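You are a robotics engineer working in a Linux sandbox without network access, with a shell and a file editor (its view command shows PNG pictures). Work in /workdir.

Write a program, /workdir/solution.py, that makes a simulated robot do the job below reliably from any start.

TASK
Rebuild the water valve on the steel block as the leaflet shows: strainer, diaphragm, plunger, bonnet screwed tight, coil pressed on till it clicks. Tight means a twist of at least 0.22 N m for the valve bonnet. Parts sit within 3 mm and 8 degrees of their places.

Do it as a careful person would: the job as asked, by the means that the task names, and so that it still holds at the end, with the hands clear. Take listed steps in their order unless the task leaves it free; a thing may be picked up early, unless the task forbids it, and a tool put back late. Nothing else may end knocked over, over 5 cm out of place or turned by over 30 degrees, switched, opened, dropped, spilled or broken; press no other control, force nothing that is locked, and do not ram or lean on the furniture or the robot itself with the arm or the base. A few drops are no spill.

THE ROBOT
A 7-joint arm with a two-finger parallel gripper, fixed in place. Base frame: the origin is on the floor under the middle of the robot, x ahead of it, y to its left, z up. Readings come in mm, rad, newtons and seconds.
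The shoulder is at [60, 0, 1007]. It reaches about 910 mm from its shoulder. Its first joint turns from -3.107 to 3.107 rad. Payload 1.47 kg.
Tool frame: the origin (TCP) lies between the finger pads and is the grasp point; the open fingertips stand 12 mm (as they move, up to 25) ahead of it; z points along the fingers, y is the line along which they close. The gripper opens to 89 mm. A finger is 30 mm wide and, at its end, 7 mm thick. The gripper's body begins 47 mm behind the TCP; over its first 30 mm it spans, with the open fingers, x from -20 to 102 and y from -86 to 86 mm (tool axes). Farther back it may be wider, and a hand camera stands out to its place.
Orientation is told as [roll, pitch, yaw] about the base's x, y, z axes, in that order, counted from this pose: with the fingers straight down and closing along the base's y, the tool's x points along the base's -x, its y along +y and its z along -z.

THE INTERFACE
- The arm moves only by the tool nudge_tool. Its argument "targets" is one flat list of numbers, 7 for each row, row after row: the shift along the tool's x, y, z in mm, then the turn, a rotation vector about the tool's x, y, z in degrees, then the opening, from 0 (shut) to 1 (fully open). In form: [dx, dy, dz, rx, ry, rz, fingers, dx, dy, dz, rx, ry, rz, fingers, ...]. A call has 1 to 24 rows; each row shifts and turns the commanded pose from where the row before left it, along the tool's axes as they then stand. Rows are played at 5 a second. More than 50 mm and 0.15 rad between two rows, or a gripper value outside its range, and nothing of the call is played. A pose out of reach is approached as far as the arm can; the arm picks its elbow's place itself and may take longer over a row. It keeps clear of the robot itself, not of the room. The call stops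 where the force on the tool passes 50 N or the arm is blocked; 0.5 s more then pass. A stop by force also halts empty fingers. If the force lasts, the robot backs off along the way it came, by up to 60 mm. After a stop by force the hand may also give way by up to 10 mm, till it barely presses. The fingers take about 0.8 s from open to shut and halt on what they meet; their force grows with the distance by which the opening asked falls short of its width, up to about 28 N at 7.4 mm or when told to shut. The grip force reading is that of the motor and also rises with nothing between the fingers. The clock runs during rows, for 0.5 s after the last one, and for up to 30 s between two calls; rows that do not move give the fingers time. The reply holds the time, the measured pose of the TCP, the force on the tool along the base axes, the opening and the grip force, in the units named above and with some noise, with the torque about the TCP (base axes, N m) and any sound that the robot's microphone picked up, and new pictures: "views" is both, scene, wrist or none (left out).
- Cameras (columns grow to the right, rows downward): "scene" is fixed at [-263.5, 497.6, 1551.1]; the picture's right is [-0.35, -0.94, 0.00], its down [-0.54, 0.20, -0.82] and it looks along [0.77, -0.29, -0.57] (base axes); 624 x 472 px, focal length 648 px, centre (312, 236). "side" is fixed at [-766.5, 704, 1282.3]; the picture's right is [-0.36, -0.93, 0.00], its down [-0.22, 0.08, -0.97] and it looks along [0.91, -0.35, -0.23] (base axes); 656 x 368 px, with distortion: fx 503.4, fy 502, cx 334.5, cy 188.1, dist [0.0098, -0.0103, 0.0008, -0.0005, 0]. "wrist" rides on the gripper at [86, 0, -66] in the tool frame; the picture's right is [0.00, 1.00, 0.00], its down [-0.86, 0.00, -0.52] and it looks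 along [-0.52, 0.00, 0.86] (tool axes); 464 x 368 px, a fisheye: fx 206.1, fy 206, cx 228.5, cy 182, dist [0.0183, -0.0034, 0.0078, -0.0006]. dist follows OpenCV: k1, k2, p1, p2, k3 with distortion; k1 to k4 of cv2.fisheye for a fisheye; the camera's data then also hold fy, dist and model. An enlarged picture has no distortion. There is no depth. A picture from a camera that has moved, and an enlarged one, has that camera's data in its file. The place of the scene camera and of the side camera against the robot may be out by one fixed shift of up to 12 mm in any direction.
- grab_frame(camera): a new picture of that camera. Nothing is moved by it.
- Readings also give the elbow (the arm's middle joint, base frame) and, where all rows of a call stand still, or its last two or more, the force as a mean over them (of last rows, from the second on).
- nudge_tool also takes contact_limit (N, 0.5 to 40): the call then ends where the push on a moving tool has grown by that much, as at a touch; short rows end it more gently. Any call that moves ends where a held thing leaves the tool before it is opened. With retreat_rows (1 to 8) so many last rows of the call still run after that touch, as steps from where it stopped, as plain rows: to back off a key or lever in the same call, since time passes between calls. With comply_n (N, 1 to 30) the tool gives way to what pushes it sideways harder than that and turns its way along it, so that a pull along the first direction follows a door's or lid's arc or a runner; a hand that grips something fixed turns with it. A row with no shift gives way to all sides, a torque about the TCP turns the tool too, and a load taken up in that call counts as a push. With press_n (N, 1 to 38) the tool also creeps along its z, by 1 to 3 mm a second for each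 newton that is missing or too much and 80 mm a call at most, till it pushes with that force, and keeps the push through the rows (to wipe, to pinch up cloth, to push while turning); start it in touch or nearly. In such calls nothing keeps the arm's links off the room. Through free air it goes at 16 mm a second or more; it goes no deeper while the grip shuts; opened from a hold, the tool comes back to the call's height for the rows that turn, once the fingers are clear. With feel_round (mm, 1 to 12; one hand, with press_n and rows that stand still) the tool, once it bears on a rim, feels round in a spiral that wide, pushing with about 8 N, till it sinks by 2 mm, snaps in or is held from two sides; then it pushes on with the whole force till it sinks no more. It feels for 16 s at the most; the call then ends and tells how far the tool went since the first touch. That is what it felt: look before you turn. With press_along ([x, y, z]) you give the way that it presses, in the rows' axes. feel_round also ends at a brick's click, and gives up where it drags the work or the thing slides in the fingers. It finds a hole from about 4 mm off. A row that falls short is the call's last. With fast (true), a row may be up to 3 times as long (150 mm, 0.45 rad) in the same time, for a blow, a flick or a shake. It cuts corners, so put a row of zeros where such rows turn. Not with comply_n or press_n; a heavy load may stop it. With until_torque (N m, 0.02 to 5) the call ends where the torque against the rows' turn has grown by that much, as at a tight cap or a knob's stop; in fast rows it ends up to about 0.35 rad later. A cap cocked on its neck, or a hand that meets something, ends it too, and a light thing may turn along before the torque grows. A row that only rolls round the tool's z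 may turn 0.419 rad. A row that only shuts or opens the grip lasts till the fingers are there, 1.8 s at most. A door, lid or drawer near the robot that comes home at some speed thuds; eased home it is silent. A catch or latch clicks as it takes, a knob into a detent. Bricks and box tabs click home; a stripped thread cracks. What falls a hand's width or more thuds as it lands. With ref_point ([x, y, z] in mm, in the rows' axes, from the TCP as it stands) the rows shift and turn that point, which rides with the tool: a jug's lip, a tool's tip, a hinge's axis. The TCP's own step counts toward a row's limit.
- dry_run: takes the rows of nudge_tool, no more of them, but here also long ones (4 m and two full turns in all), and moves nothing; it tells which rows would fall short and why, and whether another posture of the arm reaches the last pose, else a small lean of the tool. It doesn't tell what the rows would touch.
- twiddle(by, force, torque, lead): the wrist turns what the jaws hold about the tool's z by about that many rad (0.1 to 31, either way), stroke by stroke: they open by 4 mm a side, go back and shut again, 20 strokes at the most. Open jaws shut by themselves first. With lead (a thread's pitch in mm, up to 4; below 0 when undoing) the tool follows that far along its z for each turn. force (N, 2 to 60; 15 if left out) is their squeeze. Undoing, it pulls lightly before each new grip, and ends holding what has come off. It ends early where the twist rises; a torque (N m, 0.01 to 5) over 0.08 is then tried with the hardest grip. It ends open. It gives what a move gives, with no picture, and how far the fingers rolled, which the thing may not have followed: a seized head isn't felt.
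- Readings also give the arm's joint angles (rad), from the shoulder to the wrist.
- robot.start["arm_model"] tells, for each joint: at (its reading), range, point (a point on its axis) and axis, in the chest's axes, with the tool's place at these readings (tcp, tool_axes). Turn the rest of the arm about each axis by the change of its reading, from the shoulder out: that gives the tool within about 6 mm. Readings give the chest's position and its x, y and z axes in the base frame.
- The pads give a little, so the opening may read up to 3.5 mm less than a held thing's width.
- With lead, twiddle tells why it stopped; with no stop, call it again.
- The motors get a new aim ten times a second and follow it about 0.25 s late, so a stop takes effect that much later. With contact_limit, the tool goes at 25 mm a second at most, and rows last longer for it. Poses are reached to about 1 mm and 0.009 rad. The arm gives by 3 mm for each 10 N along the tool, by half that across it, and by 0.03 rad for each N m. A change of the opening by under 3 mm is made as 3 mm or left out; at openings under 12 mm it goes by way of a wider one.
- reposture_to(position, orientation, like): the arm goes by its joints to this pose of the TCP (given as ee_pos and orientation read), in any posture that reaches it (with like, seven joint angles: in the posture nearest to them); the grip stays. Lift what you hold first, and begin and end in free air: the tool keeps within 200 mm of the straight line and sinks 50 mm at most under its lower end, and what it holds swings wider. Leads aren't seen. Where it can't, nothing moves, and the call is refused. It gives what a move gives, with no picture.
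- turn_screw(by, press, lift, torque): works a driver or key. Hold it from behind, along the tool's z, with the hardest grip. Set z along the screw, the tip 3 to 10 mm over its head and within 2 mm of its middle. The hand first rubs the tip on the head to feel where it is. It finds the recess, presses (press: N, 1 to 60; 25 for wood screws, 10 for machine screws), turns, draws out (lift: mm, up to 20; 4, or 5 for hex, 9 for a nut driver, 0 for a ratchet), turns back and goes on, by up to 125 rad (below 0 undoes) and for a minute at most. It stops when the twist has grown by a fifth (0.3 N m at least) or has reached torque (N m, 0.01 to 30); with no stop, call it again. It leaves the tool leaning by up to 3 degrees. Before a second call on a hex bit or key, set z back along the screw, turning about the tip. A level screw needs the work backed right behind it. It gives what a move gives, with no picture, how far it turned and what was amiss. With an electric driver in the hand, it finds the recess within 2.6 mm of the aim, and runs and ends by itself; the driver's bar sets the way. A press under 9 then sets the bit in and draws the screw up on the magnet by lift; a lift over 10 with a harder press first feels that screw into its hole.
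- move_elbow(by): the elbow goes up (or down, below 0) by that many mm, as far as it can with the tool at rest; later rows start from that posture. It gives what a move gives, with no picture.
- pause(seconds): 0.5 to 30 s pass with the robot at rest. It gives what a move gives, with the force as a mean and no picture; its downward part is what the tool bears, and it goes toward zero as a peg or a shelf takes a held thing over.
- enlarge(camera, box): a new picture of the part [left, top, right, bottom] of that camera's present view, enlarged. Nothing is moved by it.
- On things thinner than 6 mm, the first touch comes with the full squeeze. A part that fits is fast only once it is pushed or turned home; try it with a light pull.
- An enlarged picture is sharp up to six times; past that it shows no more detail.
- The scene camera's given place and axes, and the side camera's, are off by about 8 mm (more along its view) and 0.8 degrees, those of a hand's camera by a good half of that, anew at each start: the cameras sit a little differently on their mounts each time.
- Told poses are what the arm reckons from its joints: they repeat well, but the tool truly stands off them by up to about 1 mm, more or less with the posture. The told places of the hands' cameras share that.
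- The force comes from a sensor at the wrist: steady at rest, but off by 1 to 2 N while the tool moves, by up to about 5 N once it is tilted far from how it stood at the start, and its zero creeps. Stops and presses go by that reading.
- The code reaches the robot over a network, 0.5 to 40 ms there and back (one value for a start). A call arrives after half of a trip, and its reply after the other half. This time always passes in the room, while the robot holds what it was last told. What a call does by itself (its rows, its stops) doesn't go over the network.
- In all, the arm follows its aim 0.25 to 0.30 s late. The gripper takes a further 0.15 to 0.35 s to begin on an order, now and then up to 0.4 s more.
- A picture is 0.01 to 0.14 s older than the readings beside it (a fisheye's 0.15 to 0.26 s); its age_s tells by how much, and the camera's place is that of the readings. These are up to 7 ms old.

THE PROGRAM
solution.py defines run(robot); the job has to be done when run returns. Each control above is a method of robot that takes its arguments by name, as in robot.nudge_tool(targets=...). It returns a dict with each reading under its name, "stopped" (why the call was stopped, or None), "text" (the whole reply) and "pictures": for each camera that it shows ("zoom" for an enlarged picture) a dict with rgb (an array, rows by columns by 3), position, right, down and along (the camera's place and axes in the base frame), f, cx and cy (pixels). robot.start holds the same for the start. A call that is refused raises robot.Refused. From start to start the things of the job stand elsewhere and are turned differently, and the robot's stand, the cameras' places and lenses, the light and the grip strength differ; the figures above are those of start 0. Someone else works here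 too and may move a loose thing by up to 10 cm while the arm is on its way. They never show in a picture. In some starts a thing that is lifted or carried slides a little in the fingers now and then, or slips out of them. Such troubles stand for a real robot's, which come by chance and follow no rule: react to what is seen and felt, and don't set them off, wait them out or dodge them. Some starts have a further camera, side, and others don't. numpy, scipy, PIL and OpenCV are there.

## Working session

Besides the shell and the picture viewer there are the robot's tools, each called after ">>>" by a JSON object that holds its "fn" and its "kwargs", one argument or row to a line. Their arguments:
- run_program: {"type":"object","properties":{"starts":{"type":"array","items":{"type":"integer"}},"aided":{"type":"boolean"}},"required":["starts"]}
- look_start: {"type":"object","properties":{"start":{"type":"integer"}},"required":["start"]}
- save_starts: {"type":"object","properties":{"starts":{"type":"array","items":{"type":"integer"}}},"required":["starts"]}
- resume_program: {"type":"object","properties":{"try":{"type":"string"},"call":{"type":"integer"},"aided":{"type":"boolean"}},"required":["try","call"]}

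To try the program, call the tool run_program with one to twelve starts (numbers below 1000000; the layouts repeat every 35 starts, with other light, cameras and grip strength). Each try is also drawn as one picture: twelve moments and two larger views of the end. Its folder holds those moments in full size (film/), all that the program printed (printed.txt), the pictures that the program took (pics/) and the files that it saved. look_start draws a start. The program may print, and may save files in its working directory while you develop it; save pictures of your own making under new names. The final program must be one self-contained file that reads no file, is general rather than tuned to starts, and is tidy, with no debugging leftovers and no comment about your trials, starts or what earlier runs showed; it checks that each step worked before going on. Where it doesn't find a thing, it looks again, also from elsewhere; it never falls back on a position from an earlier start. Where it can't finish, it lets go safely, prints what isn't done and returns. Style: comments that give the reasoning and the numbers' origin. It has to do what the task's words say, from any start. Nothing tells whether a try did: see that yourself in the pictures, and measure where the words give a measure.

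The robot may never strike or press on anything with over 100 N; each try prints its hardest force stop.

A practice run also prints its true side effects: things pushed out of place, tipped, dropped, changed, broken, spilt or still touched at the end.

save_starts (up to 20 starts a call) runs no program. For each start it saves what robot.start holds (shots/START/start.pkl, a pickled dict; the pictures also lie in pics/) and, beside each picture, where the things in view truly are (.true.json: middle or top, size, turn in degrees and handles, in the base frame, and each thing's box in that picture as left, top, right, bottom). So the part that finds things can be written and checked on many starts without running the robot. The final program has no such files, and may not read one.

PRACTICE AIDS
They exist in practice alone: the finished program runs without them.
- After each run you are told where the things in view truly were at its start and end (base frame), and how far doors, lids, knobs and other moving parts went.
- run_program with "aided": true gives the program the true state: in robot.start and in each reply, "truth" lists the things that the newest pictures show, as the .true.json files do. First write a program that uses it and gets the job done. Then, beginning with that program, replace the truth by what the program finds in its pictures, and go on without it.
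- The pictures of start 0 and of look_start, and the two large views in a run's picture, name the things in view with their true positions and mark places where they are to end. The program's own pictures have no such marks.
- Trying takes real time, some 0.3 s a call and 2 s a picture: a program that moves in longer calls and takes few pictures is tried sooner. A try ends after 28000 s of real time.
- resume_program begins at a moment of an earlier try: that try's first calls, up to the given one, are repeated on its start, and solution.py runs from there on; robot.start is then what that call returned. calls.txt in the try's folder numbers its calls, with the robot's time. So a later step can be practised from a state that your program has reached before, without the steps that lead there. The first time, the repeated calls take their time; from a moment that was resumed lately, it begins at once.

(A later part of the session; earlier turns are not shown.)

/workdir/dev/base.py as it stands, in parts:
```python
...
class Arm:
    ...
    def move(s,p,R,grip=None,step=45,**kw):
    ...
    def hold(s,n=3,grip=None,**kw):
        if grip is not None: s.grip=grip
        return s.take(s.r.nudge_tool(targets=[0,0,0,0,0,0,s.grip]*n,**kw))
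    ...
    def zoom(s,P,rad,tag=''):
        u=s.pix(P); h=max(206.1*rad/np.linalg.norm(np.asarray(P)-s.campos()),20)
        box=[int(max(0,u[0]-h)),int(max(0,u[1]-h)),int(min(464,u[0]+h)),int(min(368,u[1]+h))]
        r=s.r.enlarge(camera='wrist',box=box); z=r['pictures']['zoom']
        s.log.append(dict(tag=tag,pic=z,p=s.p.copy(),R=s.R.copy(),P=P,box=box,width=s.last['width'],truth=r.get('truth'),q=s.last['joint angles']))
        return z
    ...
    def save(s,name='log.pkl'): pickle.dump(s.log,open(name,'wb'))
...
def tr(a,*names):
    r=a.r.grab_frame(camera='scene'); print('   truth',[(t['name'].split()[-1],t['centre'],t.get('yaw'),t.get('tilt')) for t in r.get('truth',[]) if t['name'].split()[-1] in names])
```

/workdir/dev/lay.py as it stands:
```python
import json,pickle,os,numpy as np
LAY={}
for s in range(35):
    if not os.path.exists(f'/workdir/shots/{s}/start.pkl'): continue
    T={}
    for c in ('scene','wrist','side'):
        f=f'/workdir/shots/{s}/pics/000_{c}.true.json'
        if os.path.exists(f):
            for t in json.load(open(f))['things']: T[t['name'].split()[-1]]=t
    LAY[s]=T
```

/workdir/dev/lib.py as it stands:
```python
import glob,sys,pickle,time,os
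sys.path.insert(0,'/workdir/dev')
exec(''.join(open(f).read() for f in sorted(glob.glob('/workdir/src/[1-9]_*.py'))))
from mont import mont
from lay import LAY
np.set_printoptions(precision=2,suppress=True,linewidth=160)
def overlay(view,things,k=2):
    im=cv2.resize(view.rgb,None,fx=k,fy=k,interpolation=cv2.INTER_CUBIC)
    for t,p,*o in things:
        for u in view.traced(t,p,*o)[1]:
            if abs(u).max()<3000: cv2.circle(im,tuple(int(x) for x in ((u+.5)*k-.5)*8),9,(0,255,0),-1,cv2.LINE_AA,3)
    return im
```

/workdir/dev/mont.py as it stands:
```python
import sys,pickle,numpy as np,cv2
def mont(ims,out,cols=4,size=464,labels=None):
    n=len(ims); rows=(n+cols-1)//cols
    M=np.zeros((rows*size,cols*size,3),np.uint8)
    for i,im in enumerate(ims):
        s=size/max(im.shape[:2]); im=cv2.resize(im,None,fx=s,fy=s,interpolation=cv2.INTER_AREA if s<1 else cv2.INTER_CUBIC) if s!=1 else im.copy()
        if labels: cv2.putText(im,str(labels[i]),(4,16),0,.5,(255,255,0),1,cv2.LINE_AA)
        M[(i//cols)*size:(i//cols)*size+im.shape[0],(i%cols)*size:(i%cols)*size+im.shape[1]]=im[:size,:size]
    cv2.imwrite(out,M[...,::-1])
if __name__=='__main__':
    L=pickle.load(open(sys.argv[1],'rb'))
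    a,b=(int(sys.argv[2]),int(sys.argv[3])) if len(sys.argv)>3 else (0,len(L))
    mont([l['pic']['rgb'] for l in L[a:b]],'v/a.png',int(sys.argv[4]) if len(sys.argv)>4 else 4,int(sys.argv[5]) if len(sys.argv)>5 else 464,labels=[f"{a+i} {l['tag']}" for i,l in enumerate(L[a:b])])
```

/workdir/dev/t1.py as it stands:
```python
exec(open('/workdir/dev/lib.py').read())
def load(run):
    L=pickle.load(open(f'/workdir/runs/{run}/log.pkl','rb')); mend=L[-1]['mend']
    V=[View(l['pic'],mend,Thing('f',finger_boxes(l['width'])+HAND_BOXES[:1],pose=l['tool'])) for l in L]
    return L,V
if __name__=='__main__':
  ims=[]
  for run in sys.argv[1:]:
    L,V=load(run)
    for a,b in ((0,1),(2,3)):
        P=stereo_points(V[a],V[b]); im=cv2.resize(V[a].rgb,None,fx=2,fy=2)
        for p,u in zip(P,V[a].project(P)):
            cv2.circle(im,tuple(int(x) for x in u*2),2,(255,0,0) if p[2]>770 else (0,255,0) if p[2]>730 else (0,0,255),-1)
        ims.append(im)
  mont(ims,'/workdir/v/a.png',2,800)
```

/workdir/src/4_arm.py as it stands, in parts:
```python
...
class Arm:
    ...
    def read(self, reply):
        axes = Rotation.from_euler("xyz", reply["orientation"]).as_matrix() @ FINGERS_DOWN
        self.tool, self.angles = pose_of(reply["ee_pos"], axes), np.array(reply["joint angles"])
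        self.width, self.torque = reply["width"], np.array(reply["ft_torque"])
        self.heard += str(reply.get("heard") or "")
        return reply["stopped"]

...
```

```bash
cd /workdir; cat runs/021_start4/printed.txt | cut -c1-260 | sed -n 15,70p; echo ======; cat runs/021_start1/printed.txt | cut -c1-260 | sed -n 15,70p
```

```text
  [47s pic 19 cpu 0.1] measure plunger 0.33 err [ 40.94 -11.69   1.12] y-0.0/-85.0 t0.6/0
  [47s pic 20 cpu 0.1] measure plunger 0.86 err [ 0.82 -0.95  1.1 ] y0.0/-85.0 t0.4/0
  [47s pic 20 cpu 0.7] hunt plunger err [ 0.82 -0.95  1.1 ] y0.0/-85.0 t0.4/0
  [47s pic 20 cpu 2.8] survey strainer 
  [62s pic 21 cpu 0.2] measure strainer 0.92 err [0.22 0.73 1.53] y-5.0/176.0 t0.5/0
  [66s pic 21 cpu 0.4] take strainer w4.1 tilt 0 q7 -2.00
  [66s pic 21 cpu 0.6] pick strainer 
  [66s pic 22 cpu 0.2] see_in_hand [0.77, 0.78] w4.1 in_hand [ 4.6   0.01 40.67] sl-0.5 seat [ 184.   -114.33  -15.81] err [0.23 0.61 0.63] y-5.0/175.0 t0.6/0 TH[ 4.68 -0.75 28.  ]
  [73s pic 23 cpu 0.1] see_in_hand [0.82, 0.71] w4.1 in_hand [ 5.86  0.59 40.67] sl-0.6 seat [-1.06  0.9  20.33] err [ 0.86 -0.41  0.77] y-162.8/17.0 t0.6/1 TH[ 5.02 -0.07 28.15]
  [73s pic 24 cpu 0.0] track_body 0.70 [678.47 272.02 751.14] y-162.9 t0.0
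  [77s pic 25 cpu 0.1] see_in_hand [0.41, 0.53] w4.1 in_hand [-15.2    0.46  51.81] sl36.3 seat [ 20.83  -0.08 -10.91] err [-11.73  -4.23 -13.13] y-163.1/17.0 t36.8/0 TH[ 5.02 -0.19 27.86]
  [77s pic 26 cpu 0.0] track_body 0.67 [678.38 271.53 751.14] y-162.9 t0.0
  [79s pic 26 cpu 0.7] insert strainer tilt 0 q7 0.18
  [81s pic 27 cpu 0.0] track_body 0.78 [678.35 272.05 751.14] y-162.9 t0.0
  [86s pic 29 cpu 0.0] track_body 0.72 [678.18 271.85 751.14] y-163.0 t0.0
  [86s pic 30 cpu 0.6] seated strainer True [0.89, 0.68, 0.65] [-0.58 -0.3   0.04] y0.5 t0.5 err [ 0.7  -0.39  1.48] y-162.5/17.0 t0.5/0
  [88s pic 32 cpu 0.1] measure plunger 0.90 err [ 0.84 -0.95  1.07] y-0.0/-85.0 t0.3/0
  [88s pic 33 cpu 0.1] measure bonnet 0.73 err [ 0.83 -0.16  1.2 ] y-0.6/176.0 t0.2/0
  [88s pic 33 cpu 0.4] survey diaphragm 
  [94s pic 34 cpu 0.1] measure diaphragm 0.76 err [0.29 0.09 1.18] y-0.0/176.0 t0.2/0
  [99s pic 34 cpu 0.2] take diaphragm w13.2 tilt 0 q7 2.46
  [99s pic 34 cpu 0.7] pick diaphragm 
  [99s pic 35 cpu 0.1] see_in_hand [0.69, 0.68] w13.2 in_hand [ 4.22 -0.3  37.72] sl-0.3 seat [ 179.16 -136.03  -18.26] err [-0.01 -0.18  0.88] y79.8/177.0 t0.3/0 TH[ 4.   -0.27 28.6 ]
  [102s pic 36 cpu 0.1] see_in_hand [0.66, 0.66] w13.2 in_hand [ 4.06 -0.37 37.63] sl-0.3 seat [-0.04  0.38 16.72] err [ 0.21 -0.35  0.85] y76.8/174.0 t0.0/0 TH[ 3.73 -0.08 28.48]
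  [102s pic 37 cpu 0.0] track_body 0.71 [678.01 272.97 751.14] y-162.9 t0.0
      [105] nudge_tool stopped: stopped in row 10: the force on the tool changed by as much as was ask F=[0.1, 0.4, 0.1] T=[-0.08, 0.01, 0.01]
  [105s pic 38 cpu 0.1] see_in_hand [0.31, 0.75] w13.2 in_hand [ 2.82 -0.52 35.78] sl17.2 seat [-0.69 -1.2   4.67] err [0.51 0.51 1.34] y76.9/178.0 t17.5/18 TH[ 6.4  -0.1  27.57]
  [105s pic 39 cpu 0.0] track_body 0.70 [678.72 272.29 751.14] y-162.9 t0.0
  [107s pic 40 cpu 0.1] see_in_hand [0.87, 0.87] w13.2 in_hand [ 2.83 -0.4  35.59] sl16.8 seat [-0.12 -2.39 21.46] err [ 0.32 -0.12  1.15] y76.9/178.0 t17.1/18 TH[ 5.69 -0.01 27.17]
  [107s pic 41 cpu 0.0] track_body 0.77 [678.25 272.46 751.14] y-163.0 t0.0
  [109s pic 42 cpu 0.1] see_in_hand [0.9, 0.9] w13.2 in_hand [ 2.94 -0.56 35.75] sl16.9 seat [-0.35 -0.09 16.67] err [ 0.38 -0.23  0.81] y77.2/179.0 t0.4/1 TH[ 5.49 -0.09 26.92]
  [109s pic 43 cpu 0.0] track_body 0.72 [678.47 272.61 751.14] y-162.9 t0.0
fit the diaphragm: the diaphragm has slid too far in the fingers
  [110s pic 44 cpu 0.1] see_in_hand [0.85, 0.84] w13.2 in_hand [ 2.93 -0.58 35.72] sl16.9 seat [ 0.1   0.01 17.79] err [ 0.2  -0.31  0.93] y77.2/179.0 t0.3/1 TH[ 5.32 -0.26 26.97]
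fit the diaphragm: there is no room to put the diaphragm down
  [110s pic 45 cpu 0.2] see_in_hand [0.87, 0.87] w13.2 in_hand [ 2.95 -0.58 35.72] sl16.9 seat [ 0.11  0.02 17.8 ] err [ 0.2  -0.32  0.94] y77.3/179.0 t0.3/1 TH[ 5.32 -0.26 26.97]
fit the diaphragm: there is no room to put the diaphragm down
  [110s pic 46 cpu 0.1] see_in_hand [0.87, 0.87] w13.2 in_hand [ 2.95 -0.58 35.72] sl16.9 seat [ 0.11  0.02 17.8 ] err [ 0.2  -0.32  0.94] y77.3/179.0 t0.3/1 TH[ 5.32 -0.26 26.97]
fit the diaphragm: there is no room to put the diaphragm down
  [110s pic 47 cpu 0.1] see_in_hand [0.87, 0.85] w13.2 in_hand [ 2.96 -0.58 35.75] sl17.0 seat [ 0.12  0.04 17.78] err [ 0.19 -0.35  0.92] y77.3/179.0 t0.4/1 TH[ 5.32 -0.26 26.97]
fit the diaphragm: there is no room to put the diaphragm down
  [110s pic 48 cpu 0.1] see_in_hand [0.85, 0.85] w13.2 in_hand [ 3.07 -0.6  35.76] sl16.9 seat [ 0.15  0.15 17.8 ] err [ 0.19 -0.46  0.93] y77.3/179.0 t0.3/1 TH[ 5.32 -0.26 26.97]
fit the diaphragm: there is no room to put the diaphragm down
  [110s pic 49 cpu 0.1] see_in_hand [0.87, 0.86] w13.2 in_hand [ 2.97 -0.58 35.75] sl16.9 seat [ 0.12  0.05 17.78] err [ 0.19 -0.36  0.92] y77.3/179.0 t0.3/1 TH[ 5.32 -0.26 26.97]
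fit the diaphragm: there is no room to put the diaphragm down
Stopped: 7 attempts at this step failed. Not done: fit the diaphragm, fit the plunger, fit the bonnet, screw the bonnet tight, fit the coil, press the coil home, check the result.
real 136.47791981697083 robot 110.2
======
  [44s pic 18 cpu 0.1] measure plunger 0.80 err [-0.29  0.2  -0.03] y0.0/-61.0 t0.7/0
  [44s pic 18 cpu 0.7] hunt plunger err [-0.29  0.2  -0.03] y0.0/-61.0 t0.7/0
  [44s pic 18 cpu 2.8] survey strainer 
  [56s pic 19 cpu 0.2] measure strainer 0.86 err [ 0.14 -0.22  0.24] y170.7/171.0 t0.2/0
  [62s pic 19 cpu 0.4] take strainer w3.9 tilt 0 q7 0.61
  [62s pic 19 cpu 0.6] pick strainer 
  [62s pic 20 cpu 0.1] see_in_hand [0.75, 0.76] w3.9 in_hand [ 4.73  0.17 41.22] sl-0.1 seat [196.01 -89.08 -15.72] err [ 0.19 -0.61 -0.43] y170.4/171.0 t0.1/0 TH[ 4.43 -0.45 27.49]
  [66s pic 21 cpu 0.1] see_in_hand [0.73, 0.69] w3.9 in_hand [ 4.77 -0.07 41.08] sl-0.4 seat [ 0.29 -0.33 20.73] err [-0.29 -0.04  0.02] y-161.5/-162.0 t0.4/0 TH[ 4.96 -0.04 27.8 ]
  [66s pic 22 cpu 0.0] track_body 0.60 [728.35  96.77 750.  ] y-161.7 t0.0
      [70] nudge_tool stopped: stopped in row 13: the force on the tool changed by as much as was ask F=[-0.2, 0.0, 0.6] T=[0.01, -0.03, 0.0]
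  [70s pic 23 cpu 0.1] see_in_hand [0.53, 0.48] w3.9 in_hand [ 4.44 -0.26 41.08] sl-0.3 seat [-0.35 -0.12  0.09] err [-0.46  0.2  -0.61] y-161.4/-162.0 t0.2/0 TH[ 4.74 -0.   27.17]
  [70s pic 24 cpu 0.0] track_body 0.70 [728.29  96.78 750.  ] y-161.7 t0.0
  [73s pic 24 cpu 0.6] insert strainer tilt 0 q7 -0.07
  [74s pic 25 cpu 0.0] track_body 0.74 [727.91  96.24 750.  ] y-161.8 t0.0
  [79s pic 27 cpu 0.0] track_body 0.72 [728.29  96.62 750.  ] y-161.9 t0.0
  [79s pic 28 cpu 0.6] seated strainer True [0.8, 0.68, 0.61] [-0.32  0.09 -0.13] y0.3 t0.3 err [-0.48 -0.34  0.17] y-161.5/-162.0 t0.3/0
  [82s pic 30 cpu 0.1] measure plunger 0.83 err [-0.06 -0.02 -0.02] y0.0/-61.0 t1.0/0
  [82s pic 30 cpu 0.3] survey diaphragm 
  [87s pic 31 cpu 0.1] measure diaphragm 0.74 err [-1.27 -0.36  0.07] y-3.4/-26.0 t0.1/0
  [93s pic 31 cpu 0.2] take diaphragm w13.1 tilt 0 q7 -1.78
  [93s pic 31 cpu 0.7] pick diaphragm 
  [93s pic 32 cpu 0.2] see_in_hand [0.36, 0.58] w13.1 in_hand [ 0.77 -0.98 42.46] sl-2.0 seat [ 252.17 -165.07  -22.85] err [ 1.52 -3.53 -4.87] y-43.4/-26.0 t2.1/0 TH[ 3.96  0.52 27.61]
  [97s pic 33 cpu 0.1] see_in_hand [0.49, 0.67] w13.1 in_hand [ 0.74 -0.75 42.35] sl-2.1 seat [ 0.02 -0.36 17.05] err [ 2.14 -3.27 -3.95] y-42.0/-24.0 t0.1/2 TH[ 4.01  0.21 28.27]
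  [97s pic 34 cpu 0.0] track_body 0.65 [728.04  95.36 750.  ] y-161.9 t0.0
      [100] nudge_tool stopped: stopped in row 11: the held thing left the tool; the commanded pose is F=[1.3, -0.9, 1.1] T=[0.03, 0.01, 0.0]
fit the diaphragm: the move was stopped (stopped in row 11: the held thing left the tool; the commanded pose is now the measured one)
  [102s pic 35 cpu 0.2] see_in_hand [0.17, 0.56] w13.1 in_hand [-1.47 -0.88 41.72] sl-21.4 seat [-1.32  3.41 18.06] err [ 3.8  -5.88 -5.5 ] y-42.0/-27.0 t19.3/21 TH[ 1.44  0.94 26.67]
fit the diaphragm: there is no room to put the diaphragm down
  [104s pic 36 cpu 0.2] see_in_hand [0.43, 0.48] w13.1 in_hand [-1.92 -1.03 41.73] sl-21.3 seat [-1.37  3.82 20.87] err [ 3.99 -5.22 -5.69] y-42.0/-27.0 t19.2/21 TH[ 0.69  0.18 26.49]
fit the diaphragm: there is no room to put the diaphragm down
  [105s pic 37 cpu 0.1] see_in_hand [0.6, 0.54] w13.1 in_hand [-1.78 -1.02 41.74] sl-21.4 seat [-1.41  3.72 21.86] err [ 4.   -5.13 -5.71] y-42.1/-27.0 t19.3/21 TH[ 0.76  0.11 26.49]
fit the diaphragm: there is no room to put the diaphragm down
  [105s pic 38 cpu 0.1] see_in_hand [0.51, 0.58] w13.1 in_hand [-1.81 -0.94 41.77] sl-21.4 seat [-1.49  3.71 21.83] err [ 4.08 -5.09 -5.74] y-42.0/-27.0 t19.3/21 TH[ 0.76  0.11 26.49]
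fit the diaphragm: there is no room to put the diaphragm down
  [105s pic 39 cpu 0.1] see_in_hand [0.46, 0.55] w13.1 in_hand [-1.67 -0.94 41.77] sl-21.4 seat [-1.42  3.59 21.83] err [ 3.97 -5.   -5.74] y-42.0/-27.0 t19.3/21 TH[ 0.76  0.11 26.49]
fit the diaphragm: there is no room to put the diaphragm down
  [105s pic 40 cpu 0.1] see_in_hand [0.6, 0.56] w13.1 in_hand [-1.63 -0.91 41.82] sl-21.5 seat [-1.43  3.54 21.78] err [ 3.97 -4.97 -5.79] y-42.0/-27.0 t19.3/21 TH[ 0.76  0.11 26.49]
fit the diaphragm: there is no room to put the diaphragm down
Stopped: 7 attempts at this step failed. Not done: fit the diaphragm, fit the plunger, fit the bonnet, screw the bonnet tight, fit the coil, press the coil home, check the result.
real 126.6184024810791 robot 104.8
```

```bash
cd /workdir; ls runs | tr '\n' ' '; echo; cat dev/base.py | head -60; grep -h -A3 "nudge_tool stopped: stopped in row.*changed" runs/021_*/printed.txt runs/018*/printed.txt | grep see_in_hand | cut -c1-200 | head -50
```

```text
003_start1 004_start0 005_start19 005_start3 006_start19 007_start19 008_start19 009_start19 010_start19 011_start19 012_start19 013_start19 014_start19 015_start19 016_start19 017_start3 017_start30 018_start0 018_start19 019_start19 020_start0 021_start1 021_start2 021_start3 021_start4 021_start5 021_start6 021_start7 021_start8 
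import numpy as np, pickle, time
from scipy.spatial.transform import Rotation as Rot
R0=np.diag([-1.,1.,-1.])
def rotz(a): return Rot.from_rotvec([0,0,a]).as_matrix()
def roty(a): return Rot.from_rotvec([0,a,0]).as_matrix()
def down(yaw,tilt=0): return rotz(yaw)@R0@roty(tilt)
class Arm:
    def __init__(s,robot):
        s.r=robot; s.take(robot.start); s.grip=min(1,s.last['width']/88.7); s.log=[]; s.cp=s.p.copy(); s.cR=s.R.copy()
    def take(s,r):
        s.last=r; s.p=np.array(r['ee_pos'],float); s.R=Rot.from_euler('xyz',r['orientation']).as_matrix()@R0
        return r
    def rows(s,p,R,grip,step=45,ang=.14):
        d=np.asarray(p,float)-s.cp; w=Rot.from_matrix(s.cR.T@R).as_rotvec()
        n=max(1,int(np.ceil(max(np.linalg.norm(d)/step,np.linalg.norm(w)/ang))))
        out=[];Rc=s.cR
        for i in range(n):
            out.append([*(Rc.T@d/n),*np.degrees(w/n),grip]); Rc=Rc@Rot.from_rotvec(w/n).as_matrix()
        return out
    def move(s,p,R,grip=None,step=45,**kw):
        if grip is not None: s.grip=grip
        rows=s.rows(p,R,s.grip,step)
        s.cp=np.array(p,float); s.cR=R
        for i in range(0,len(rows),24):
            r=s.take(s.r.nudge_tool(targets=[float(x) for q in rows[i:i+24] for x in q],**kw))
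            if r['stopped']:
                print('STOP',r['stopped']); s.cp=s.p.copy(); s.cR=s.R.copy(); break
        return r
    def err(s,p,R): return np.round(s.p-p,2),np.round(np.degrees(Rot.from_matrix(s.R@R.T).as_rotvec()),2)
    def hold(s,n=3,grip=None,**kw):
        if grip is not None: s.grip=grip
        return s.take(s.r.nudge_tool(targets=[0,0,0,0,0,0,s.grip]*n,**kw))
    def pause(s,t): return s.take(s.r.pause(seconds=t))
    def campos(s): return s.p+s.R@np.array([86,0,-66.])
    def pix(s,P):
        q=s.R.T@(np.asarray(P,float)-s.campos())
        c=np.array([q[1],-.8557*q[0]-.5175*q[2],-.5175*q[0]+.8557*q[2]])
        r=np.hypot(c[0],c[1]); th=np.arctan2(r,c[2]); th=th*(1+.0183*th**2-.0034*th**4+.0078*th**6-.0006*th**8)
        return np.array([228.5,182])+206.1*th*c[:2]/max(r,1e-9)
    def zoom(s,P,rad,tag=''):
        u=s.pix(P); h=max(206.1*rad/np.linalg.norm(np.asarray(P)-s.campos()),20)
        box=[int(max(0,u[0]-h)),int(max(0,u[1]-h)),int(min(464,u[0]+h)),int(min(368,u[1]+h))]
        r=s.r.enlarge(camera='wrist',box=box); z=r['pictures']['zoom']
        s.log.append(dict(tag=tag,pic=z,p=s.p.copy(),R=s.R.copy(),P=P,box=box,width=s.last['width'],truth=r.get('truth'),q=s.last['joint angles']))
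        return z
    def frame(s,cam='wrist',tag=''):
        r=s.r.grab_frame(camera=cam); z=r['pictures'][cam]
        s.log.append(dict(tag=tag,pic=z,p=s.p.copy(),R=s.R.copy(),width=s.last['width'],truth=r.get('truth')))
        return z
    def save(s,name='log.pkl'): pickle.dump(s.log,open(name,'wb'))
def truth(robot):
    T={}
    for t in robot.start['truth']: T[t['name'].split()[-1]]=t
    return T
def tip(w): return np.sqrt(55**2-(w/2-8.9)**2)-30.04
def show(tag,r): print(tag,'|',' ; '.join(l for l in r['text'].split('\n') if not l.startswith(('chest','elbow'))),{k:r[k] for k in r if k not in ('stopped', 'text', 't', 'ee_pos', 'orientation', 'wrist_force', 'ft_torque', 'width', 'finger_force', 'joint angles', 'elbow', 'chest position', 'chest axes', 'truth', 'pictures','mean force')})
def tr(a,*names):
    r=a.r.grab_frame(camera='scene'); print('   truth',[(t['name'].split()[-1],t['centre'],t.get('yaw'),t.get('tilt')) for t in r.get('truth',[]) if t['name'].split()[-1] in names])
  [70s pic 23 cpu 0.1] see_in_hand [0.53, 0.48] w3.9 in_hand [ 4.44 -0.26 41.08] sl-0.3 seat [-0.35 -0.12  0.09] err [-0.46  0.2  -0.61] y-161.4/-162.0 t0.2/0 TH[ 4.74 -0.   27.17]
  [68s pic 23 cpu 0.1] see_in_hand [0.68, 0.62] w3.9 in_hand [ 4.59 -0.69 41.37] sl-0.3 seat [ 0.7  -0.57  0.21] err [ 0.31  0.51 -0.49] y-77.2/102.0 t0.8/1 TH[ 4.95 -0.29 27.57]
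  [132s pic 48 cpu 0.1] see_in_hand [0.85, 0.84] w9.9 in_hand [ 4.89 -0.67 37.6 ] sl0.4 seat [ 0.31 -0.37 -1.29] err [ 0.05  0.64 -0.29] y2.2/-90.0 t0.3/0 TH[ 5.14  0.04 23.31]
  [169s pic 59 cpu 0.2] see_in_hand [0.67, 0.69] w44.7 in_hand [ 0.06 -0.35 31.44] sl-0.5 seat [0.03 0.14 0.46] err [0.   0.32 0.46] y2.4/-82.0 t0.1/0 TH[-0.33 -0.16  3.9 ]
  [398s pic 94 cpu 0.1] see_in_hand [0.87, 0.88] w32.1 in_hand [ 1.5   0.18 35.32] sl-9.1 seat [-0.2  -0.3  20.34] err [-0.08  0.17  0.18] y102.1/102.0 t0.6/1 TH[ 2.23  0.01 21.2 ]
  [400s pic 96 cpu 0.2] see_in_hand [0.83, 0.84] w32.1 in_hand [ 1.08  0.34 35.38] sl-9.0 seat [ 1.01 -1.02 38.94] err [ 0.39  0.1  -0.22] y102.1/102.0 t0.6/1 TH[ 2.21  0.33 20.8 ]
  [405s pic 98 cpu 0.1] see_in_hand [0.82, 0.82] w32.1 in_hand [ 1.5   0.05 35.16] sl-8.9 seat [ 0.09  0.12 -0.37] err [-0.53  0.13  0.44] y102.3/102.0 t0.2/1 TH[ 1.87 -0.19 21.36]
  [105s pic 38 cpu 0.1] see_in_hand [0.31, 0.75] w13.2 in_hand [ 2.82 -0.52 35.78] sl17.2 seat [-0.69 -1.2   4.67] err [0.51 0.51 1.34] y76.9/178.0 t17.5/18 TH[ 6.4  -0.1  27.57]
  [107s pic 40 cpu 0.1] see_in_hand [0.87, 0.87] w13.2 in_hand [ 2.83 -0.4  35.59] sl16.8 seat [-0.12 -2.39 21.46] err [ 0.32 -0.12  1.15] y76.9/178.0 t17.1/18 TH[ 5.69 -0.01 27.17]
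  [98s pic 28 cpu 0.1] see_in_hand [0.51, 0.33] w4.0 in_hand [ 5.66 -0.   40.77] sl-0.2 seat [ 0.67 -0.13 -0.09] err [ 0.02  1.36 -1.32] y120.0/120.0 t0.9/1 TH[ 6.77  0.63 26.15]
  [140s pic 42 cpu 0.1] see_in_hand [0.61, 0.64] w13.3 in_hand [ 3.87 -0.24 37.86] sl-0.3 seat [-0.56  0.11 -0.43] err [-0.57  0.17 -0.97] y-160.2/180.0 t0.2/0 TH[ 4.29  0.09 26.89]
  [202s pic 59 cpu 0.2] see_in_hand [0.58, 0.63] w10.1 in_hand [ 2.4  0.7 41.2] sl-1.7 seat [ 0.17 -0.76  0.67] err [-3.57  2.63 -3.86] y-0.5/156.0 t0.3/1 TH[ 6.29  0.27 23.22]
  [275s pic 74 cpu 0.1] see_in_hand [0.57, 0.53] w45.4 in_hand [-0.23 -0.89 32.51] sl-0.4 seat [ 0.2  -0.14  0.33] err [-1.28  0.52 -0.2 ] y-0.6/-52.0 t0.2/0 TH[-0.64  0.26  4.3 ]
  [469s pic 103 cpu 0.2] see_in_hand [0.63, 0.65] w31.7 in_hand [ 0.65  0.18 33.69] sl0.6 seat [ 0.01 -0.73 -0.55] err [ 0.18  0.02 -1.29] y119.3/119.0 t0.2/1 TH[ 3.8  -0.91 18.44]
  [71s pic 23 cpu 0.1] see_in_hand [0.78, 0.78] w3.9 in_hand [ 2.85 -0.19 45.05] sl-2.7 seat [-0.96  0.29  9.39] err [ 1.45 -0.29 -3.73] y-13.5/167.0 t0.3/3 TH[ 3.55 -0.46 27.99]
  [72s pic 25 cpu 0.1] see_in_hand [0.78, 0.77] w3.9 in_hand [ 2.5  -0.24 45.04] sl-2.5 seat [-0.35 -0.56 20.71] err [ 2.06 -0.54 -4.4 ] y-13.4/167.0 t0.1/2 TH[ 3.85 -0.4  27.27]
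  [75s pic 27 cpu 0.1] see_in_hand [0.78, 0.82] w3.9 in_hand [ 2.8  -0.15 45.05] sl-2.7 seat [-0.28  0.3   9.89] err [ 1.92 -0.42 -4.23] y-13.5/167.0 t0.2/3 TH[ 3.94 -0.4  27.46]
  [77s pic 29 cpu 0.1] see_in_hand [0.73, 0.8] w3.9 in_hand [ 2.3  -0.32 45.05] sl-2.6 seat [ 0.19 -0.15 20.81] err [ 2.45 -0.96 -4.3 ] y-13.5/167.0 t0.1/3 TH[ 4.1  -0.13 27.35]
  [79s pic 31 cpu 0.1] see_in_hand [0.77, 0.82] w3.9 in_hand [ 2.39 -0.33 45.  ] sl-2.8 seat [ 0.71  0.02 10.87] err [ 1.86 -0.91 -4.25] y-13.5/167.0 t0.3/3 TH[ 3.57 -0.11 27.37]
  [81s pic 33 cpu 0.1] see_in_hand [0.75, 0.8] w3.9 in_hand [ 2.85 -0.2  45.06] sl-2.6 seat [ 1.96 -0.65 20.98] err [ 1.81 -0.27 -4.13] y-13.5/167.0 t0.2/3 TH[ 3.88 -0.59 27.57]
  [208s pic 76 cpu 0.2] see_in_hand [0.61, 0.61] w45.3 in_hand [-0.02 -0.34 31.98] sl-0.5 seat [-0.09 -0.21  0.34] err [-1.   -0.05 -0.08] y6.8/-145.0 t0.3/0 TH[-0.49  0.41  3.9 ]
  [385s pic 103 cpu 0.1] see_in_hand [0.67, 0.63] w31.5 in_hand [ 0.91 -0.15 35.72] sl-8.4 seat [-0.84 -1.17  0.05] err [-0.71  0.91 -0.57] y166.7/166.0 t0.1/1 TH[ 2.56  0.19 20.75]
  [63s pic 23 cpu 0.1] see_in_hand [0.69, 0.74] w4.0 in_hand [ 4.21 -0.54 41.44] sl-0.8 seat [ 0.56  0.54 12.2 ] err [-1.12 -0.5  -0.69] y-47.7/132.0 t0.3/1 TH[ 3.63  0.48 27.44]
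  [65s pic 25 cpu 0.1] see_in_hand [0.81, 0.7] w4.0 in_hand [ 4.34 -0.43 41.45] sl-0.8 seat [ 0.01  0.64 21.37] err [-1.24 -0.35 -0.51] y-47.7/132.0 t0.1/1 TH[ 3.56  0.53 27.64]
  [68s pic 27 cpu 0.1] see_in_hand [0.53, 0.69] w4.0 in_hand [-10.63  -0.74  44.83] sl34.9 seat [15.    0.04 -2.76] err [ 4.24 -5.91 -6.17] y-47.4/132.0 t35.9/1 TH[ 4.11  0.02 27.64]
  [70s pic 29 cpu 0.1] see_in_hand [0.53, 0.51] w4.0 in_hand [-10.97  -1.34  44.75] sl35.3 seat [15.62 -0.25 26.13] err [ 4.39 -5.5  -5.32] y-47.4/132.0 t36.2/1 TH[ 3.65 -0.94 28.46]
  [105s pic 38 cpu 0.2] see_in_hand [0.61, 0.52] w4.0 in_hand [ 3.27 -0.65 41.02] sl0.0 seat [ 0.4   0.12 -0.04] err [-0.23 -0.85 -0.92] y-48.1/132.0 t0.4/1 TH[ 3.75  0.05 26.79]
  [107s pic 40 cpu 0.2] see_in_hand [0.75, 0.69] w4.0 in_hand [ 3.94 -0.67 41.02] sl-0.3 seat [ 0.1  -0.38 21.06] err [-0.8  -0.09 -0.83] y-48.1/132.0 t0.2/1 TH[ 3.39 -0.14 26.89]
  [143s pic 48 cpu 0.1] see_in_hand [0.64, 0.46] w4.0 in_hand [ 4.29 -0.33 40.64] sl-0.7 seat [-0.54  0.87 -0.09] err [-1.02  0.79 -0.98] y131.8/132.0 t0.7/1 TH[ 5.39 -0.59 26.35]
  [206s pic 68 cpu 0.2] see_in_hand [0.66, 0.55] w12.4 in_hand [ 4.67 -0.21 38.24] sl-0.3 seat [-0.6   0.17  0.14] err [-1.23  0.   -0.04] y172.0/-44.0 t0.3/0 TH[ 5.83 -0.33 28.2 ]
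  [271s pic 91 cpu 0.2] see_in_hand [0.56, 0.59] w44.5 in_hand [ 0.43 -0.29 31.74] sl-0.7 seat [0.13 0.15 0.44] err [-0.29  0.39  0.26] y12.2/-171.0 t0.2/0 TH[-0.38 -0.28  4.  ]
  [468s pic 122 cpu 0.2] see_in_hand [0.65, 0.67] w31.1 in_hand [-2.01 -0.43 33.34] sl0.9 seat [ 0.3  -0.58 -0.07] err [-1.21  0.13 -0.48] y-49.4/-49.0 t0.7/0 TH[ 2.13 -0.76 18.91]
  [71s pic 23 cpu 0.1] see_in_hand [0.44, 0.42] w3.9 in_hand [ 5.06 -0.04 41.47] sl-0.4 seat [0.33 0.03 0.26] err [ 0.19 -1.62 -0.9 ] y60.5/-120.0 t0.2/0 TH[ 3.65  0.97 27.29]
  [164s pic 58 cpu 0.2] see_in_hand [0.62, 0.61] w45.5 in_hand [ 0.33 -0.53 31.14] sl-0.5 seat [-0.01  0.26  0.22] err [-0.34 -0.42 -0.24] y0.2/-162.0 t0.3/0 TH[ 0.44 -0.02  2.9 ]
  [380s pic 94 cpu 0.2] see_in_hand [0.87, 0.86] w32.0 in_hand [ 0.74 -0.65 34.04] sl0.7 seat [ 0.33 -0.42 -0.16] err [ 0.03 -1.11 -0.82] y61.0/61.0 t0.1/0 TH[ 4.48  0.36 19.25]
  [63s pic 24 cpu 0.1] see_in_hand [0.63, 0.65] w4.1 in_hand [ 2.96  0.26 43.31] sl-2.0 seat [-0.04 -0.27 10.09] err [ 1.2  -0.69 -1.37] y-66.2/113.0 t0.4/2
  [64s pic 26 cpu 0.1] see_in_hand [0.63, 0.64] w4.1 in_hand [ 3.14  0.11 43.44] sl-1.9 seat [ 0.09 -0.24 20.45] err [ 1.44 -1.44 -1.01] y-66.0/113.0 t0.2/2
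  [67s pic 28 cpu 0.1] see_in_hand [0.57, 0.58] w4.1 in_hand [ 2.8  -0.01 43.37] sl-2.0 seat [ 0.03 -0.82 10.53] err [ 0.99 -1.41 -0.93] y-66.5/113.0 t0.4/2
  [68s pic 30 cpu 0.1] see_in_hand [0.66, 0.65] w4.1 in_hand [ 2.91 -0.03 43.46] sl-1.9 seat [ 0.32 -0.55 20.74] err [ 1.52 -1.5  -0.72] y-66.5/113.0 t0.2/2
  [71s pic 32 cpu 0.1] see_in_hand [0.59, 0.62] w4.1 in_hand [ 3.05  0.1  43.41] sl-2.2 seat [-0.27 -0.13  9.67] err [ 1.45 -1.06 -0.79] y-66.6/113.0 t0.2/3
  [73s pic 34 cpu 0.1] see_in_hand [0.62, 0.6] w4.1 in_hand [ 3.   -0.2  43.44] sl-2.2 seat [ 0.78 -0.14 21.84] err [ 1.18 -1.94 -1.62] y-66.4/113.0 t0.4/2
  [106s pic 50 cpu 0.2] see_in_hand [0.48, 0.67] w12.8 in_hand [ 1.74  0.75 37.43] sl13.6 seat [1.71 0.29 5.71] err [-0.03 -0.59  1.64] y113.6/-174.0 t14.4/14
  [108s pic 52 cpu 0.1] see_in_hand [0.8, 0.6] w12.8 in_hand [ 2.42  0.42 37.08] sl12.9 seat [ 2.16 -0.26 21.46] err [ 0.48 -1.05  1.44] y113.7/-174.0 t13.3/14
  [113s pic 56 cpu 0.2] see_in_hand [0.58, 0.48] w12.8 in_hand [ 2.29  0.73 37.06] sl13.0 seat [0.04 0.23 0.87] err [-0.06 -0.8   1.11] y113.4/-174.0 t0.2/0
  [158s pic 71 cpu 0.1] see_in_hand [0.66, 0.53] w9.9 in_hand [ 3.06  0.02 38.18] sl0.8 seat [-0.06 -0.68 -1.79] err [ 0.12 -0.64  1.45] y-6.3/80.0 t0.3/1
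  [192s pic 82 cpu 0.2] see_in_hand [0.72, 0.71] w46.1 in_hand [ 0.45  0.89 31.95] sl-0.5 seat [0.15 0.24 0.01] err [-0.09 -0.04  1.25] y-6.4/170.0 t0.1/0
  [65s pic 22 cpu 0.1] see_in_hand [0.52, 0.36] w4.0 in_hand [ 4.84 -1.04 40.23] sl-0.3 seat [0.8  0.32 0.5 ] err [-1.32 -0.59 -0.44] y-25.3/154.0 t0.3/0
  [166s pic 57 cpu 0.2] see_in_hand [0.68, 0.68] w45.9 in_hand [-0.19 -0.79 32.11] sl0.2 seat [0.51 0.2  0.53] err [-1.18  0.38  0.29] y-5.3/177.0 t0.1/0
  [385s pic 94 cpu 0.1] see_in_hand [0.73, 0.74] w31.9 in_hand [ 0.04 -0.45 33.66] sl0.9 seat [-0.08 -0.4  -0.12] err [-0.16  0.45 -0.56] y155.1/156.0 t0.2/1
```

```bash
cd /workdir/dev; cat > t7.py <<'E'
from t1 import *
L,V=load('021_start3')
for i,l in enumerate(L[:26]):
    print(i,l['truth'].get('body',{}).get('centre'),l['truth'].get('body',{}).get('yaw'),l['tool'][:3,3],[(f['name'],round(float(f['share']),2),f['pose'][:3,3].round(1).tolist()) for f in l['fits']][-1:])
E
python3 t7.py; sed -n 1,40p ../runs/021_start3/calls.txt | cut -c1-150
```

```text
0 [721.0, 209.0, 778.0] 137.0 [ 492.7  207.1 1079.8] [('valve body', 0.11, [465.1, 197.8, 753.7])]
1 [721.0, 209.0, 778.0] 137.0 [ 461.4  191.8 1079.7] []
2 [721.0, 209.0, 778.0] 137.0 [ 477.9  236.5 1080.7] [('valve body', 0.25, [29.1, 505.5, 744.7])]
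3 [721.0, 209.0, 778.0] 137.0 [ 447.5  219.7 1079.8] []
4 [721.0, 209.0, 778.0] 137.0 [ 653.1  199.1 1073.9] [('valve body', 0.22, [743.4, 189.0, 748.6])]
5 [721.0, 209.0, 778.0] 137.0 [701.1 224.  933.3] [('valve body', 0.82, [721.5, 203.3, 751.8])]
6 [721.0, 209.0, 778.0] 137.0 [667.5 237.1 880.1] [('valve body', 0.84, [723.5, 204.9, 752.4])]
7 [721.0, 209.0, 778.0] 137.0 [675.3 209.6 883.8] [('valve body', 0.75, [725.0, 209.6, 751.3])]
8 [778.0, 195.0, 778.0] 137.0 [651.6 145.7 859.7] [('valve body', 0.85, [742.1, 207.0, 752.1])]
9 [778.0, 195.0, 778.0] 137.0 [708.1 137.8 917.5] [('valve body', 0.1, [751.8, 218.4, 749.9])]
10 [778.0, 195.0, 778.0] 137.0 [727.3 155.2 888.9] [('valve body', 0.11, [751.8, 213.0, 749.9])]
11 [778.0, 195.0, 778.0] 137.0 [521.8 207.  964.2] [('plunger', 0.17, [421.9, 222.8, 762.5])]
12 [778.0, 195.0, 778.0] 137.0 [521.8 207.  964.2] [('coil', 0.84, [430.8, 175.7, 761.7])]
13 [778.0, 195.0, 778.0] 137.0 [521.8 207.  964.2] [('diaphragm', 0.91, [487.7, 265.1, 762.5])]
14 [778.0, 195.0, 778.0] 137.0 [521.8 207.  964.2] [('strainer', 0.24, [534.3, 306.2, 754.6])]
15 [778.0, 195.0, 778.0] 137.0 [521.8 207.  964.2] [('strainer', 0.82, [533.5, 298.4, 763.4])]
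16 [778.0, 195.0, 778.0] 137.0 [521.8 207.  964.2] [('bonnet', 0.34, [485.0, 263.4, 762.5])]
17 [778.0, 195.0, 778.0] 137.0 [521.8 207.  964.2] [('bonnet', 0.44, [485.9, 198.3, 785.4])]
18 [778.0, 195.0, 778.0] 137.0 [521.8 207.  964.2] [('bonnet', 0.28, [492.4, 196.3, 791.9])]
19 [778.0, 195.0, 778.0] 137.0 [521.8 207.  964.2] [('plunger', 0.46, [431.8, 257.5, 762.6])]
20 [778.0, 195.0, 778.0] 137.0 [521.8 207.  964.2] [('plunger', 0.93, [416.5, 225.5, 762.5])]
21 [778.0, 195.0, 778.0] 137.0 [530.7 322.8 808.4] [('strainer', 0.35, [544.1, 302.6, 763.5])]
22 [778.0, 195.0, 778.0] 137.0 [538.2 322.8 808.9] [('strainer', 0.19, [545.0, 301.6, 772.4])]
23 [778.0, 195.0, 778.0] 137.0 [538.2 322.8 808.8] [('strainer', 0.1, [543.4, 307.7, 761.3])]
24 [778.0, 195.0, 778.0] 137.0 [490.5 257.5 963.9] [('strainer', 0.09, [496.2, 320.6, 763.6])]
25 [778.0, 195.0, 778.0] 137.0 [490.5 257.5 963.9] [('diaphragm', 0.95, [493.9, 273.5, 762.5])]
1 0.8 s nudge_tool
2 2.1 s nudge_tool
3 4.9 s nudge_tool
4 4.9 s grab_frame
5 6.0 s nudge_tool
6 6.1 s grab_frame
7 11.5 s nudge_tool
8 12.5 s nudge_tool
9 12.5 s grab_frame
10 13.8 s nudge_tool
11 13.8 s grab_frame
12 24.0 s nudge_tool
13 24.0 s enlarge
14 26.5 s nudge_tool
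15 26.5 s enlarge
16 29.4 s nudge_tool
17 29.4 s enlarge
18 32.6 s nudge_tool
19 32.6 s enlarge
20 35.7 s nudge_tool
21 35.7 s enlarge
22 38.6 s nudge_tool
23 38.6 s enlarge
24 41.3 s nudge_tool
25 41.3 s enlarge
26 43.9 s nudge_tool
27 43.9 s enlarge
28 44.3 s enlarge
29 44.8 s enlarge
30 45.0 s enlarge
31 45.6 s enlarge
32 46.4 s enlarge
33 53.5 s enlarge
34 60.5 s enlarge
35 61.0 s enlarge
36 61.1 s enlarge
37 62.1 s nudge_tool
38 67.7 s nudge_tool
39 70.3 s nudge_tool
40 71.8 s nudge_tool
```

```bash
cd /workdir; awk '$2>=92 && $2<=106' runs/021_start4/calls.txt; cat dev/lib.py; ls runs/0{05,06,07,08,09,10,11,12}_start19/solution.py; grep -l -i "diaphragm" runs/0{05,06,07,08,09,10,11,12}_start19/solution.py
```

```text
66 92.8 s nudge_tool
67 93.6 s nudge_tool
68 93.6 s enlarge
69 95.8 s nudge_tool
70 97.1 s nudge_tool
71 98.6 s nudge_tool
72 98.6 s enlarge
73 100.0 s nudge_tool
74 102.5 s nudge_tool
75 102.5 s enlarge
76 102.6 s enlarge
77 105.2 s nudge_tool
78 105.2 s enlarge
79 105.4 s enlarge
import glob,sys,pickle,time,os
sys.path.insert(0,'/workdir/dev')
exec(''.join(open(f).read() for f in sorted(glob.glob('/workdir/src/[1-9]_*.py'))))
from mont import mont
from lay import LAY
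np.set_printoptions(precision=2,suppress=True,linewidth=160)
def overlay(view,things,k=2):
    im=cv2.resize(view.rgb,None,fx=k,fy=k,interpolation=cv2.INTER_CUBIC)
    for t,p,*o in things:
        for u in view.traced(t,p,*o)[1]:
            if abs(u).max()<3000: cv2.circle(im,tuple(int(x) for x in ((u+.5)*k-.5)*8),9,(0,255,0),-1,cv2.LINE_AA,3)
    return im
runs/005_start19/solution.py
runs/006_start19/solution.py
runs/007_start19/solution.py
runs/008_start19/solution.py
runs/009_start19/solution.py
runs/010_start19/solution.py
runs/011_start19/solution.py
runs/012_start19/solution.py
runs/005_start19/solution.py
runs/006_start19/solution.py
```

```bash
cd /workdir; for r in 005 006 007 008; do echo == $r; grep -n -i -E "grip|width" runs/${r}_start19/printed.txt | cut -c1-220 | head -12; done
```

```text
== 005
== 006
2:touch | t: 17.0 ; ee_pos: [560.2, 290.4, 775.3] ; orientation: [0.0, -0.002, -0.174] ; wrist_force: [0.0, 0.0, 0.7] ; ft_torque: [-0.02, 0.03, 0.0] ; width: 13.6 ; finger_force: 0.1 ; stopped in row 8: the force on the
3:p | t: 18.5 ; ee_pos: [560.2, 290.4, 775.3] ; orientation: [0.0, -0.002, -0.174] ; wrist_force: [0.0, 0.1, 0.4] ; mean force: [0.06, 0.11, 0.48] ; ft_torque: [-0.01, 0.02, 0.0] ; width: 13.6 ; finger_force: 0.1
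7:grip | t: 27.7 ; ee_pos: [504.7, 191.5, 798.4] ; orientation: [-0.001, 0.0, 0.049] ; wrist_force: [0.0, 0.0, 0.1] ; mean force: [0.1, 0.0, 0.12] ; ft_torque: [0.01, 0.01, 0.0] ; width: 4.0 ; finger_force: 25.8
11:ins | t: 42.3 ; ee_pos: [718.3, 104.7, 832.3] ; orientation: [-0.003, -0.003, -0.435] ; wrist_force: [-1.0, 0.1, 3.2] ; ft_torque: [-0.02, 0.08, 0.0] ; width: 4.0 ; finger_force: 25.2
12:p | t: 43.4 ; ee_pos: [718.3, 104.8, 832.3] ; orientation: [-0.003, -0.003, -0.435] ; wrist_force: [-0.9, 0.0, 3.2] ; mean force: [-1.02, 0.05, 3.16] ; ft_torque: [-0.01, 0.09, 0.0] ; width: 4.0 ; finger_force: 26.3
13:press | t: 46.0 ; ee_pos: [718.4, 104.9, 832.2] ; orientation: [-0.003, -0.003, -0.435] ; wrist_force: [-6.4, -0.7, 11.9] ; mean force: [-5.42, -0.55, 10.28] ; ft_torque: [-0.04, 0.23, 0.0] ; width: 4.0 ; finger_force
14:open | t: 48.6 ; ee_pos: [718.3, 105.0, 832.3] ; orientation: [-0.005, -0.003, -0.436] ; wrist_force: [0.1, 0.1, 0.2] ; mean force: [0.07, 0.12, 0.4] ; ft_torque: [-0.03, 0.02, 0.0] ; width: 22.0 ; finger_force: 0.0
18:grip | t: 59.8 ; ee_pos: [443.3, 189.2, 795.5] ; orientation: [-0.002, -0.007, -0.437] ; wrist_force: [0.2, 0.0, 1.3] ; mean force: [0.09, 0.0, 0.69] ; ft_torque: [-0.01, 0.02, 0.0] ; width: 8.7 ; finger_force: 28.5
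22:ins | t: 70.7 ; ee_pos: [662.6, 130.8, 831.7] ; orientation: [0.0, 0.0, -0.436] ; wrist_force: [0.1, -0.1, 0.6] ; ft_torque: [0.0, 0.0, 0.0] ; width: 8.7 ; finger_force: 28.0 ; stopped in row 8: the force on the tool 
23:p | t: 71.8 ; ee_pos: [662.5, 130.8, 831.7] ; orientation: [0.0, 0.0, -0.438] ; wrist_force: [0.1, 0.0, 0.4] ; mean force: [0.12, -0.04, 0.46] ; ft_torque: [-0.01, 0.02, -0.01] ; width: 8.7 ; finger_force: 27.7
24:press | t: 74.4 ; ee_pos: [663.0, 130.9, 831.5] ; orientation: [0.003, -0.004, -0.436] ; wrist_force: [-2.9, -0.1, 9.7] ; mean force: [-3.14, -0.29, 8.49] ; ft_torque: [-0.04, 0.09, -0.01] ; width: 8.7 ; finger_force:
25:open | t: 76.0 ; ee_pos: [662.8, 130.9, 831.6] ; orientation: [0.003, -0.004, -0.436] ; wrist_force: [0.1, 0.0, 0.3] ; mean force: [0.08, -0.04, 0.44] ; ft_torque: [0.0, 0.01, 0.0] ; width: 30.7 ; finger_force: 0.1
== 007
2:tw | t: 141.2 ; ee_pos: [661.5, 130.9, 828.2] ; orientation: [-0.002, 0.002, 1.278] ; wrist_force: [-0.1, 0.1, 0.1] ; mean force: [-0.12, 0.11, 0.02] ; ft_torque: [-0.02, -0.01, 0.0] ; width: 67.9 ; finger_force: 0.1 ;
4:tw | t: 170.9 ; ee_pos: [662.0, 131.0, 825.8] ; orientation: [0.002, 0.002, 1.285] ; wrist_force: [0.1, -0.1, 0.0] ; mean force: [0.05, -0.07, 0.02] ; ft_torque: [0.0, 0.03, 0.0] ; width: 67.9 ; finger_force: 0.1 ; joi
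6:tw | t: 200.3 ; ee_pos: [661.9, 130.7, 824.5] ; orientation: [0.009, -0.002, 1.29] ; wrist_force: [0.1, 0.0, 0.1] ; mean force: [0.1, -0.02, 0.07] ; ft_torque: [-0.01, 0.02, 0.0] ; width: 67.9 ; finger_force: 0.0 ; joi
8:tw | t: 237.7 ; ee_pos: [661.9, 130.9, 822.8] ; orientation: [0.009, 0.001, 0.836] ; wrist_force: [0.0, -0.1, 0.1] ; mean force: [0.03, -0.01, -0.05] ; ft_torque: [0.0, 0.01, 0.01] ; width: 67.9 ; finger_force: 0.1 ; j
10:tw | t: 250.7 ; ee_pos: [662.2, 131.2, 822.5] ; orientation: [0.007, 0.0, 0.723] ; wrist_force: [0.1, -0.1, 0.1] ; mean force: [0.14, -0.05, 0.0] ; ft_torque: [0.01, 0.02, 0.0] ; width: 67.9 ; finger_force: 0.0 ; join
== 008
```

```bash
cd /workdir; cp solution.py dev/sol_dbg_021.py; cat dev/base.py > solution.py; cat >> solution.py <<'E'
def run(robot):
    a=Arm(robot); a.grip=13.5/88.7
    P=lambda: a.p+a.R@np.array([4,0,30.])
    p0=a.p.copy(); R=a.R.copy()
    a.zoom(P(),30,'13.5')
    for w in (10,0):
        r=a.hold(1,w/88.7); r=a.hold(3); print(w,r['width'],r['finger_force']); a.zoom(P(),30,str(w)); tr(a,'diaphragm')
    for dx in (0,1,-1,2,-2):
        q=p0+R@np.array([dx,0,0.])
        a.move(q,R); a.move(q-[0,0,5],R)
        r=a.move(q-[0,0,12],R,step=1,contact_limit=2.5)
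        r=a.hold(3); print('dx',dx,'down',(p0-a.p).round(1),r['wrist_force'],r['ft_torque']); a.zoom(P(),30,f'dx{dx}'); tr(a,'diaphragm')
        a.move(q,R)
    a.save()
E
```

```text
(no output)
```

>>> {"fn": "resume_program", "kwargs": {
  "try": "021_start4",
  "call": 76,
  "aided": true
}}

```text
start 4: the program ran to its end; ended at 133 s after 44 calls; force stops 0; side effects: wv diaphragm is still touched; picture: runs/022_start4/film.png
truly, at the start (base frame, mm): water valve body middle [678.0, 272.0, 778.0], turned -163.0 degrees; inlet strainer middle [509.0, 339.0, 771.0], turned 176.0 degrees; valve diaphragm middle [447.0, 344.0, 768.0], turned 176.0 degrees; valve plunger middle [361.0, 272.0, 772.0], turned -85.0 degrees; valve bonnet middle [487.0, 279.0, 786.0], turned 176.0 degrees; solenoid coil middle [402.0, 285.0, 772.0], turned 176.0 degrees; carrot top middle [447.0, -168.0, 762.0], turned -150.0 degrees; scrap saucer middle [460.0, -190.0, 760.0], turned 0.0 degrees; celery stub middle [448.0, -210.0, 762.0], turned -30.0 degrees; lemon peel middle [485.0, -190.0, 763.0], turned 90.0 degrees; water valve leaflet middle [717.0, 40.0, 883.0], turned 170.0 degrees
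truly, at the end (base frame, mm): water valve body middle [678.0, 272.0, 778.0], turned -163.0 degrees; inlet strainer middle [718.0, 285.0, 805.0], turned 17.0 degrees; valve diaphragm middle [659.0, 268.0, 820.0], turned 177.0 degrees; valve plunger middle [361.0, 272.0, 772.0], turned -85.0 degrees; valve bonnet middle [487.0, 279.0, 786.0], turned 176.0 degrees; solenoid coil middle [402.0, 285.0, 772.0], turned 176.0 degrees; water valve leaflet middle [717.0, 40.0, 883.0], turned 170.0 degrees; valve parts board middle [444.0, 310.0, 757.0], turned 176.0 degrees; dirty plate middle [715.0, 170.0, 516.0], turned 40.0 degrees; lower dishwasher rack middle [835.0, 50.0, 541.0], turned -90.0 degrees
truly, parts that move: pizza box left lid wing turns from 90 (shut) to 0 (open) degrees: 0 at the start, 0 to 0 on the way, 0 at the end; pizza box lid flap turns from 90 (shut) to 0 (open) degrees: 0 at the start, 0 to 0 on the way, 0 at the end; pizza box lid turns from 90 (shut) to 0 (open) degrees: 0 at the start, 0 to 0 on the way, 0 at the end
10 12.4 4.2
   truth [('diaphragm', [659.0, 266.0, 821.0], 174.0, 0)]
0 8.9 23.7
   truth [('diaphragm', [659.0, 266.0, 820.0], 174.0, 0)]
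dx 0 down [-0.5 -0.2 11.6] [-0.2, 0.1, -0.1] [-0.02, -0.03, 0.0]
   truth [('diaphragm', [659.0, 266.0, 809.0], 174.0, 0)]
dx 1 down [ 0.1  0.4 11.4] [-0.1, 0.3, 0.0] [-0.04, -0.01, 0.01]
   truth [('diaphragm', [659.0, 265.0, 809.0], 174.0, 0)]
dx -1 down [-0.8 -1.  11.3] [0.0, 0.4, -0.1] [-0.06, 0.01, 0.01]
   truth [('diaphragm', [659.0, 267.0, 809.0], 174.0, 1)]
STOP stopped in row 7: the force on the tool changed by as much as was asked; the commanded pose now lies on the row's line, as far along as the tool got
dx 2 down [0.2 1.5 8.5] [-0.1, 1.3, 0.3] [-0.02, 0.01, 0.01]
   truth [('diaphragm', [658.0, 265.0, 812.0], 176.0, 1)]
STOP stopped in row 7: the force on the tool changed by as much as was asked; the commanded pose now lies on the row's line, as far along as the tool got
dx -2 down [-0.5 -1.6  8.5] [-0.1, 0.1, 0.2] [-0.09, 0.0, 0.01]
   truth [('diaphragm', [659.0, 268.0, 812.0], 177.0, 1)]
```

```bash
cd /workdir/dev; cat > t8.py <<'E'
exec(open('/workdir/dev/lib.py').read())
L=pickle.load(open('/workdir/runs/022_start4/log.pkl','rb'))
mont([l['pic']['rgb'] for l in L],'/workdir/v/a.png',4,450,[l['tag'] for l in L])
E
python3 t8.py
```

```text
(no output)
```

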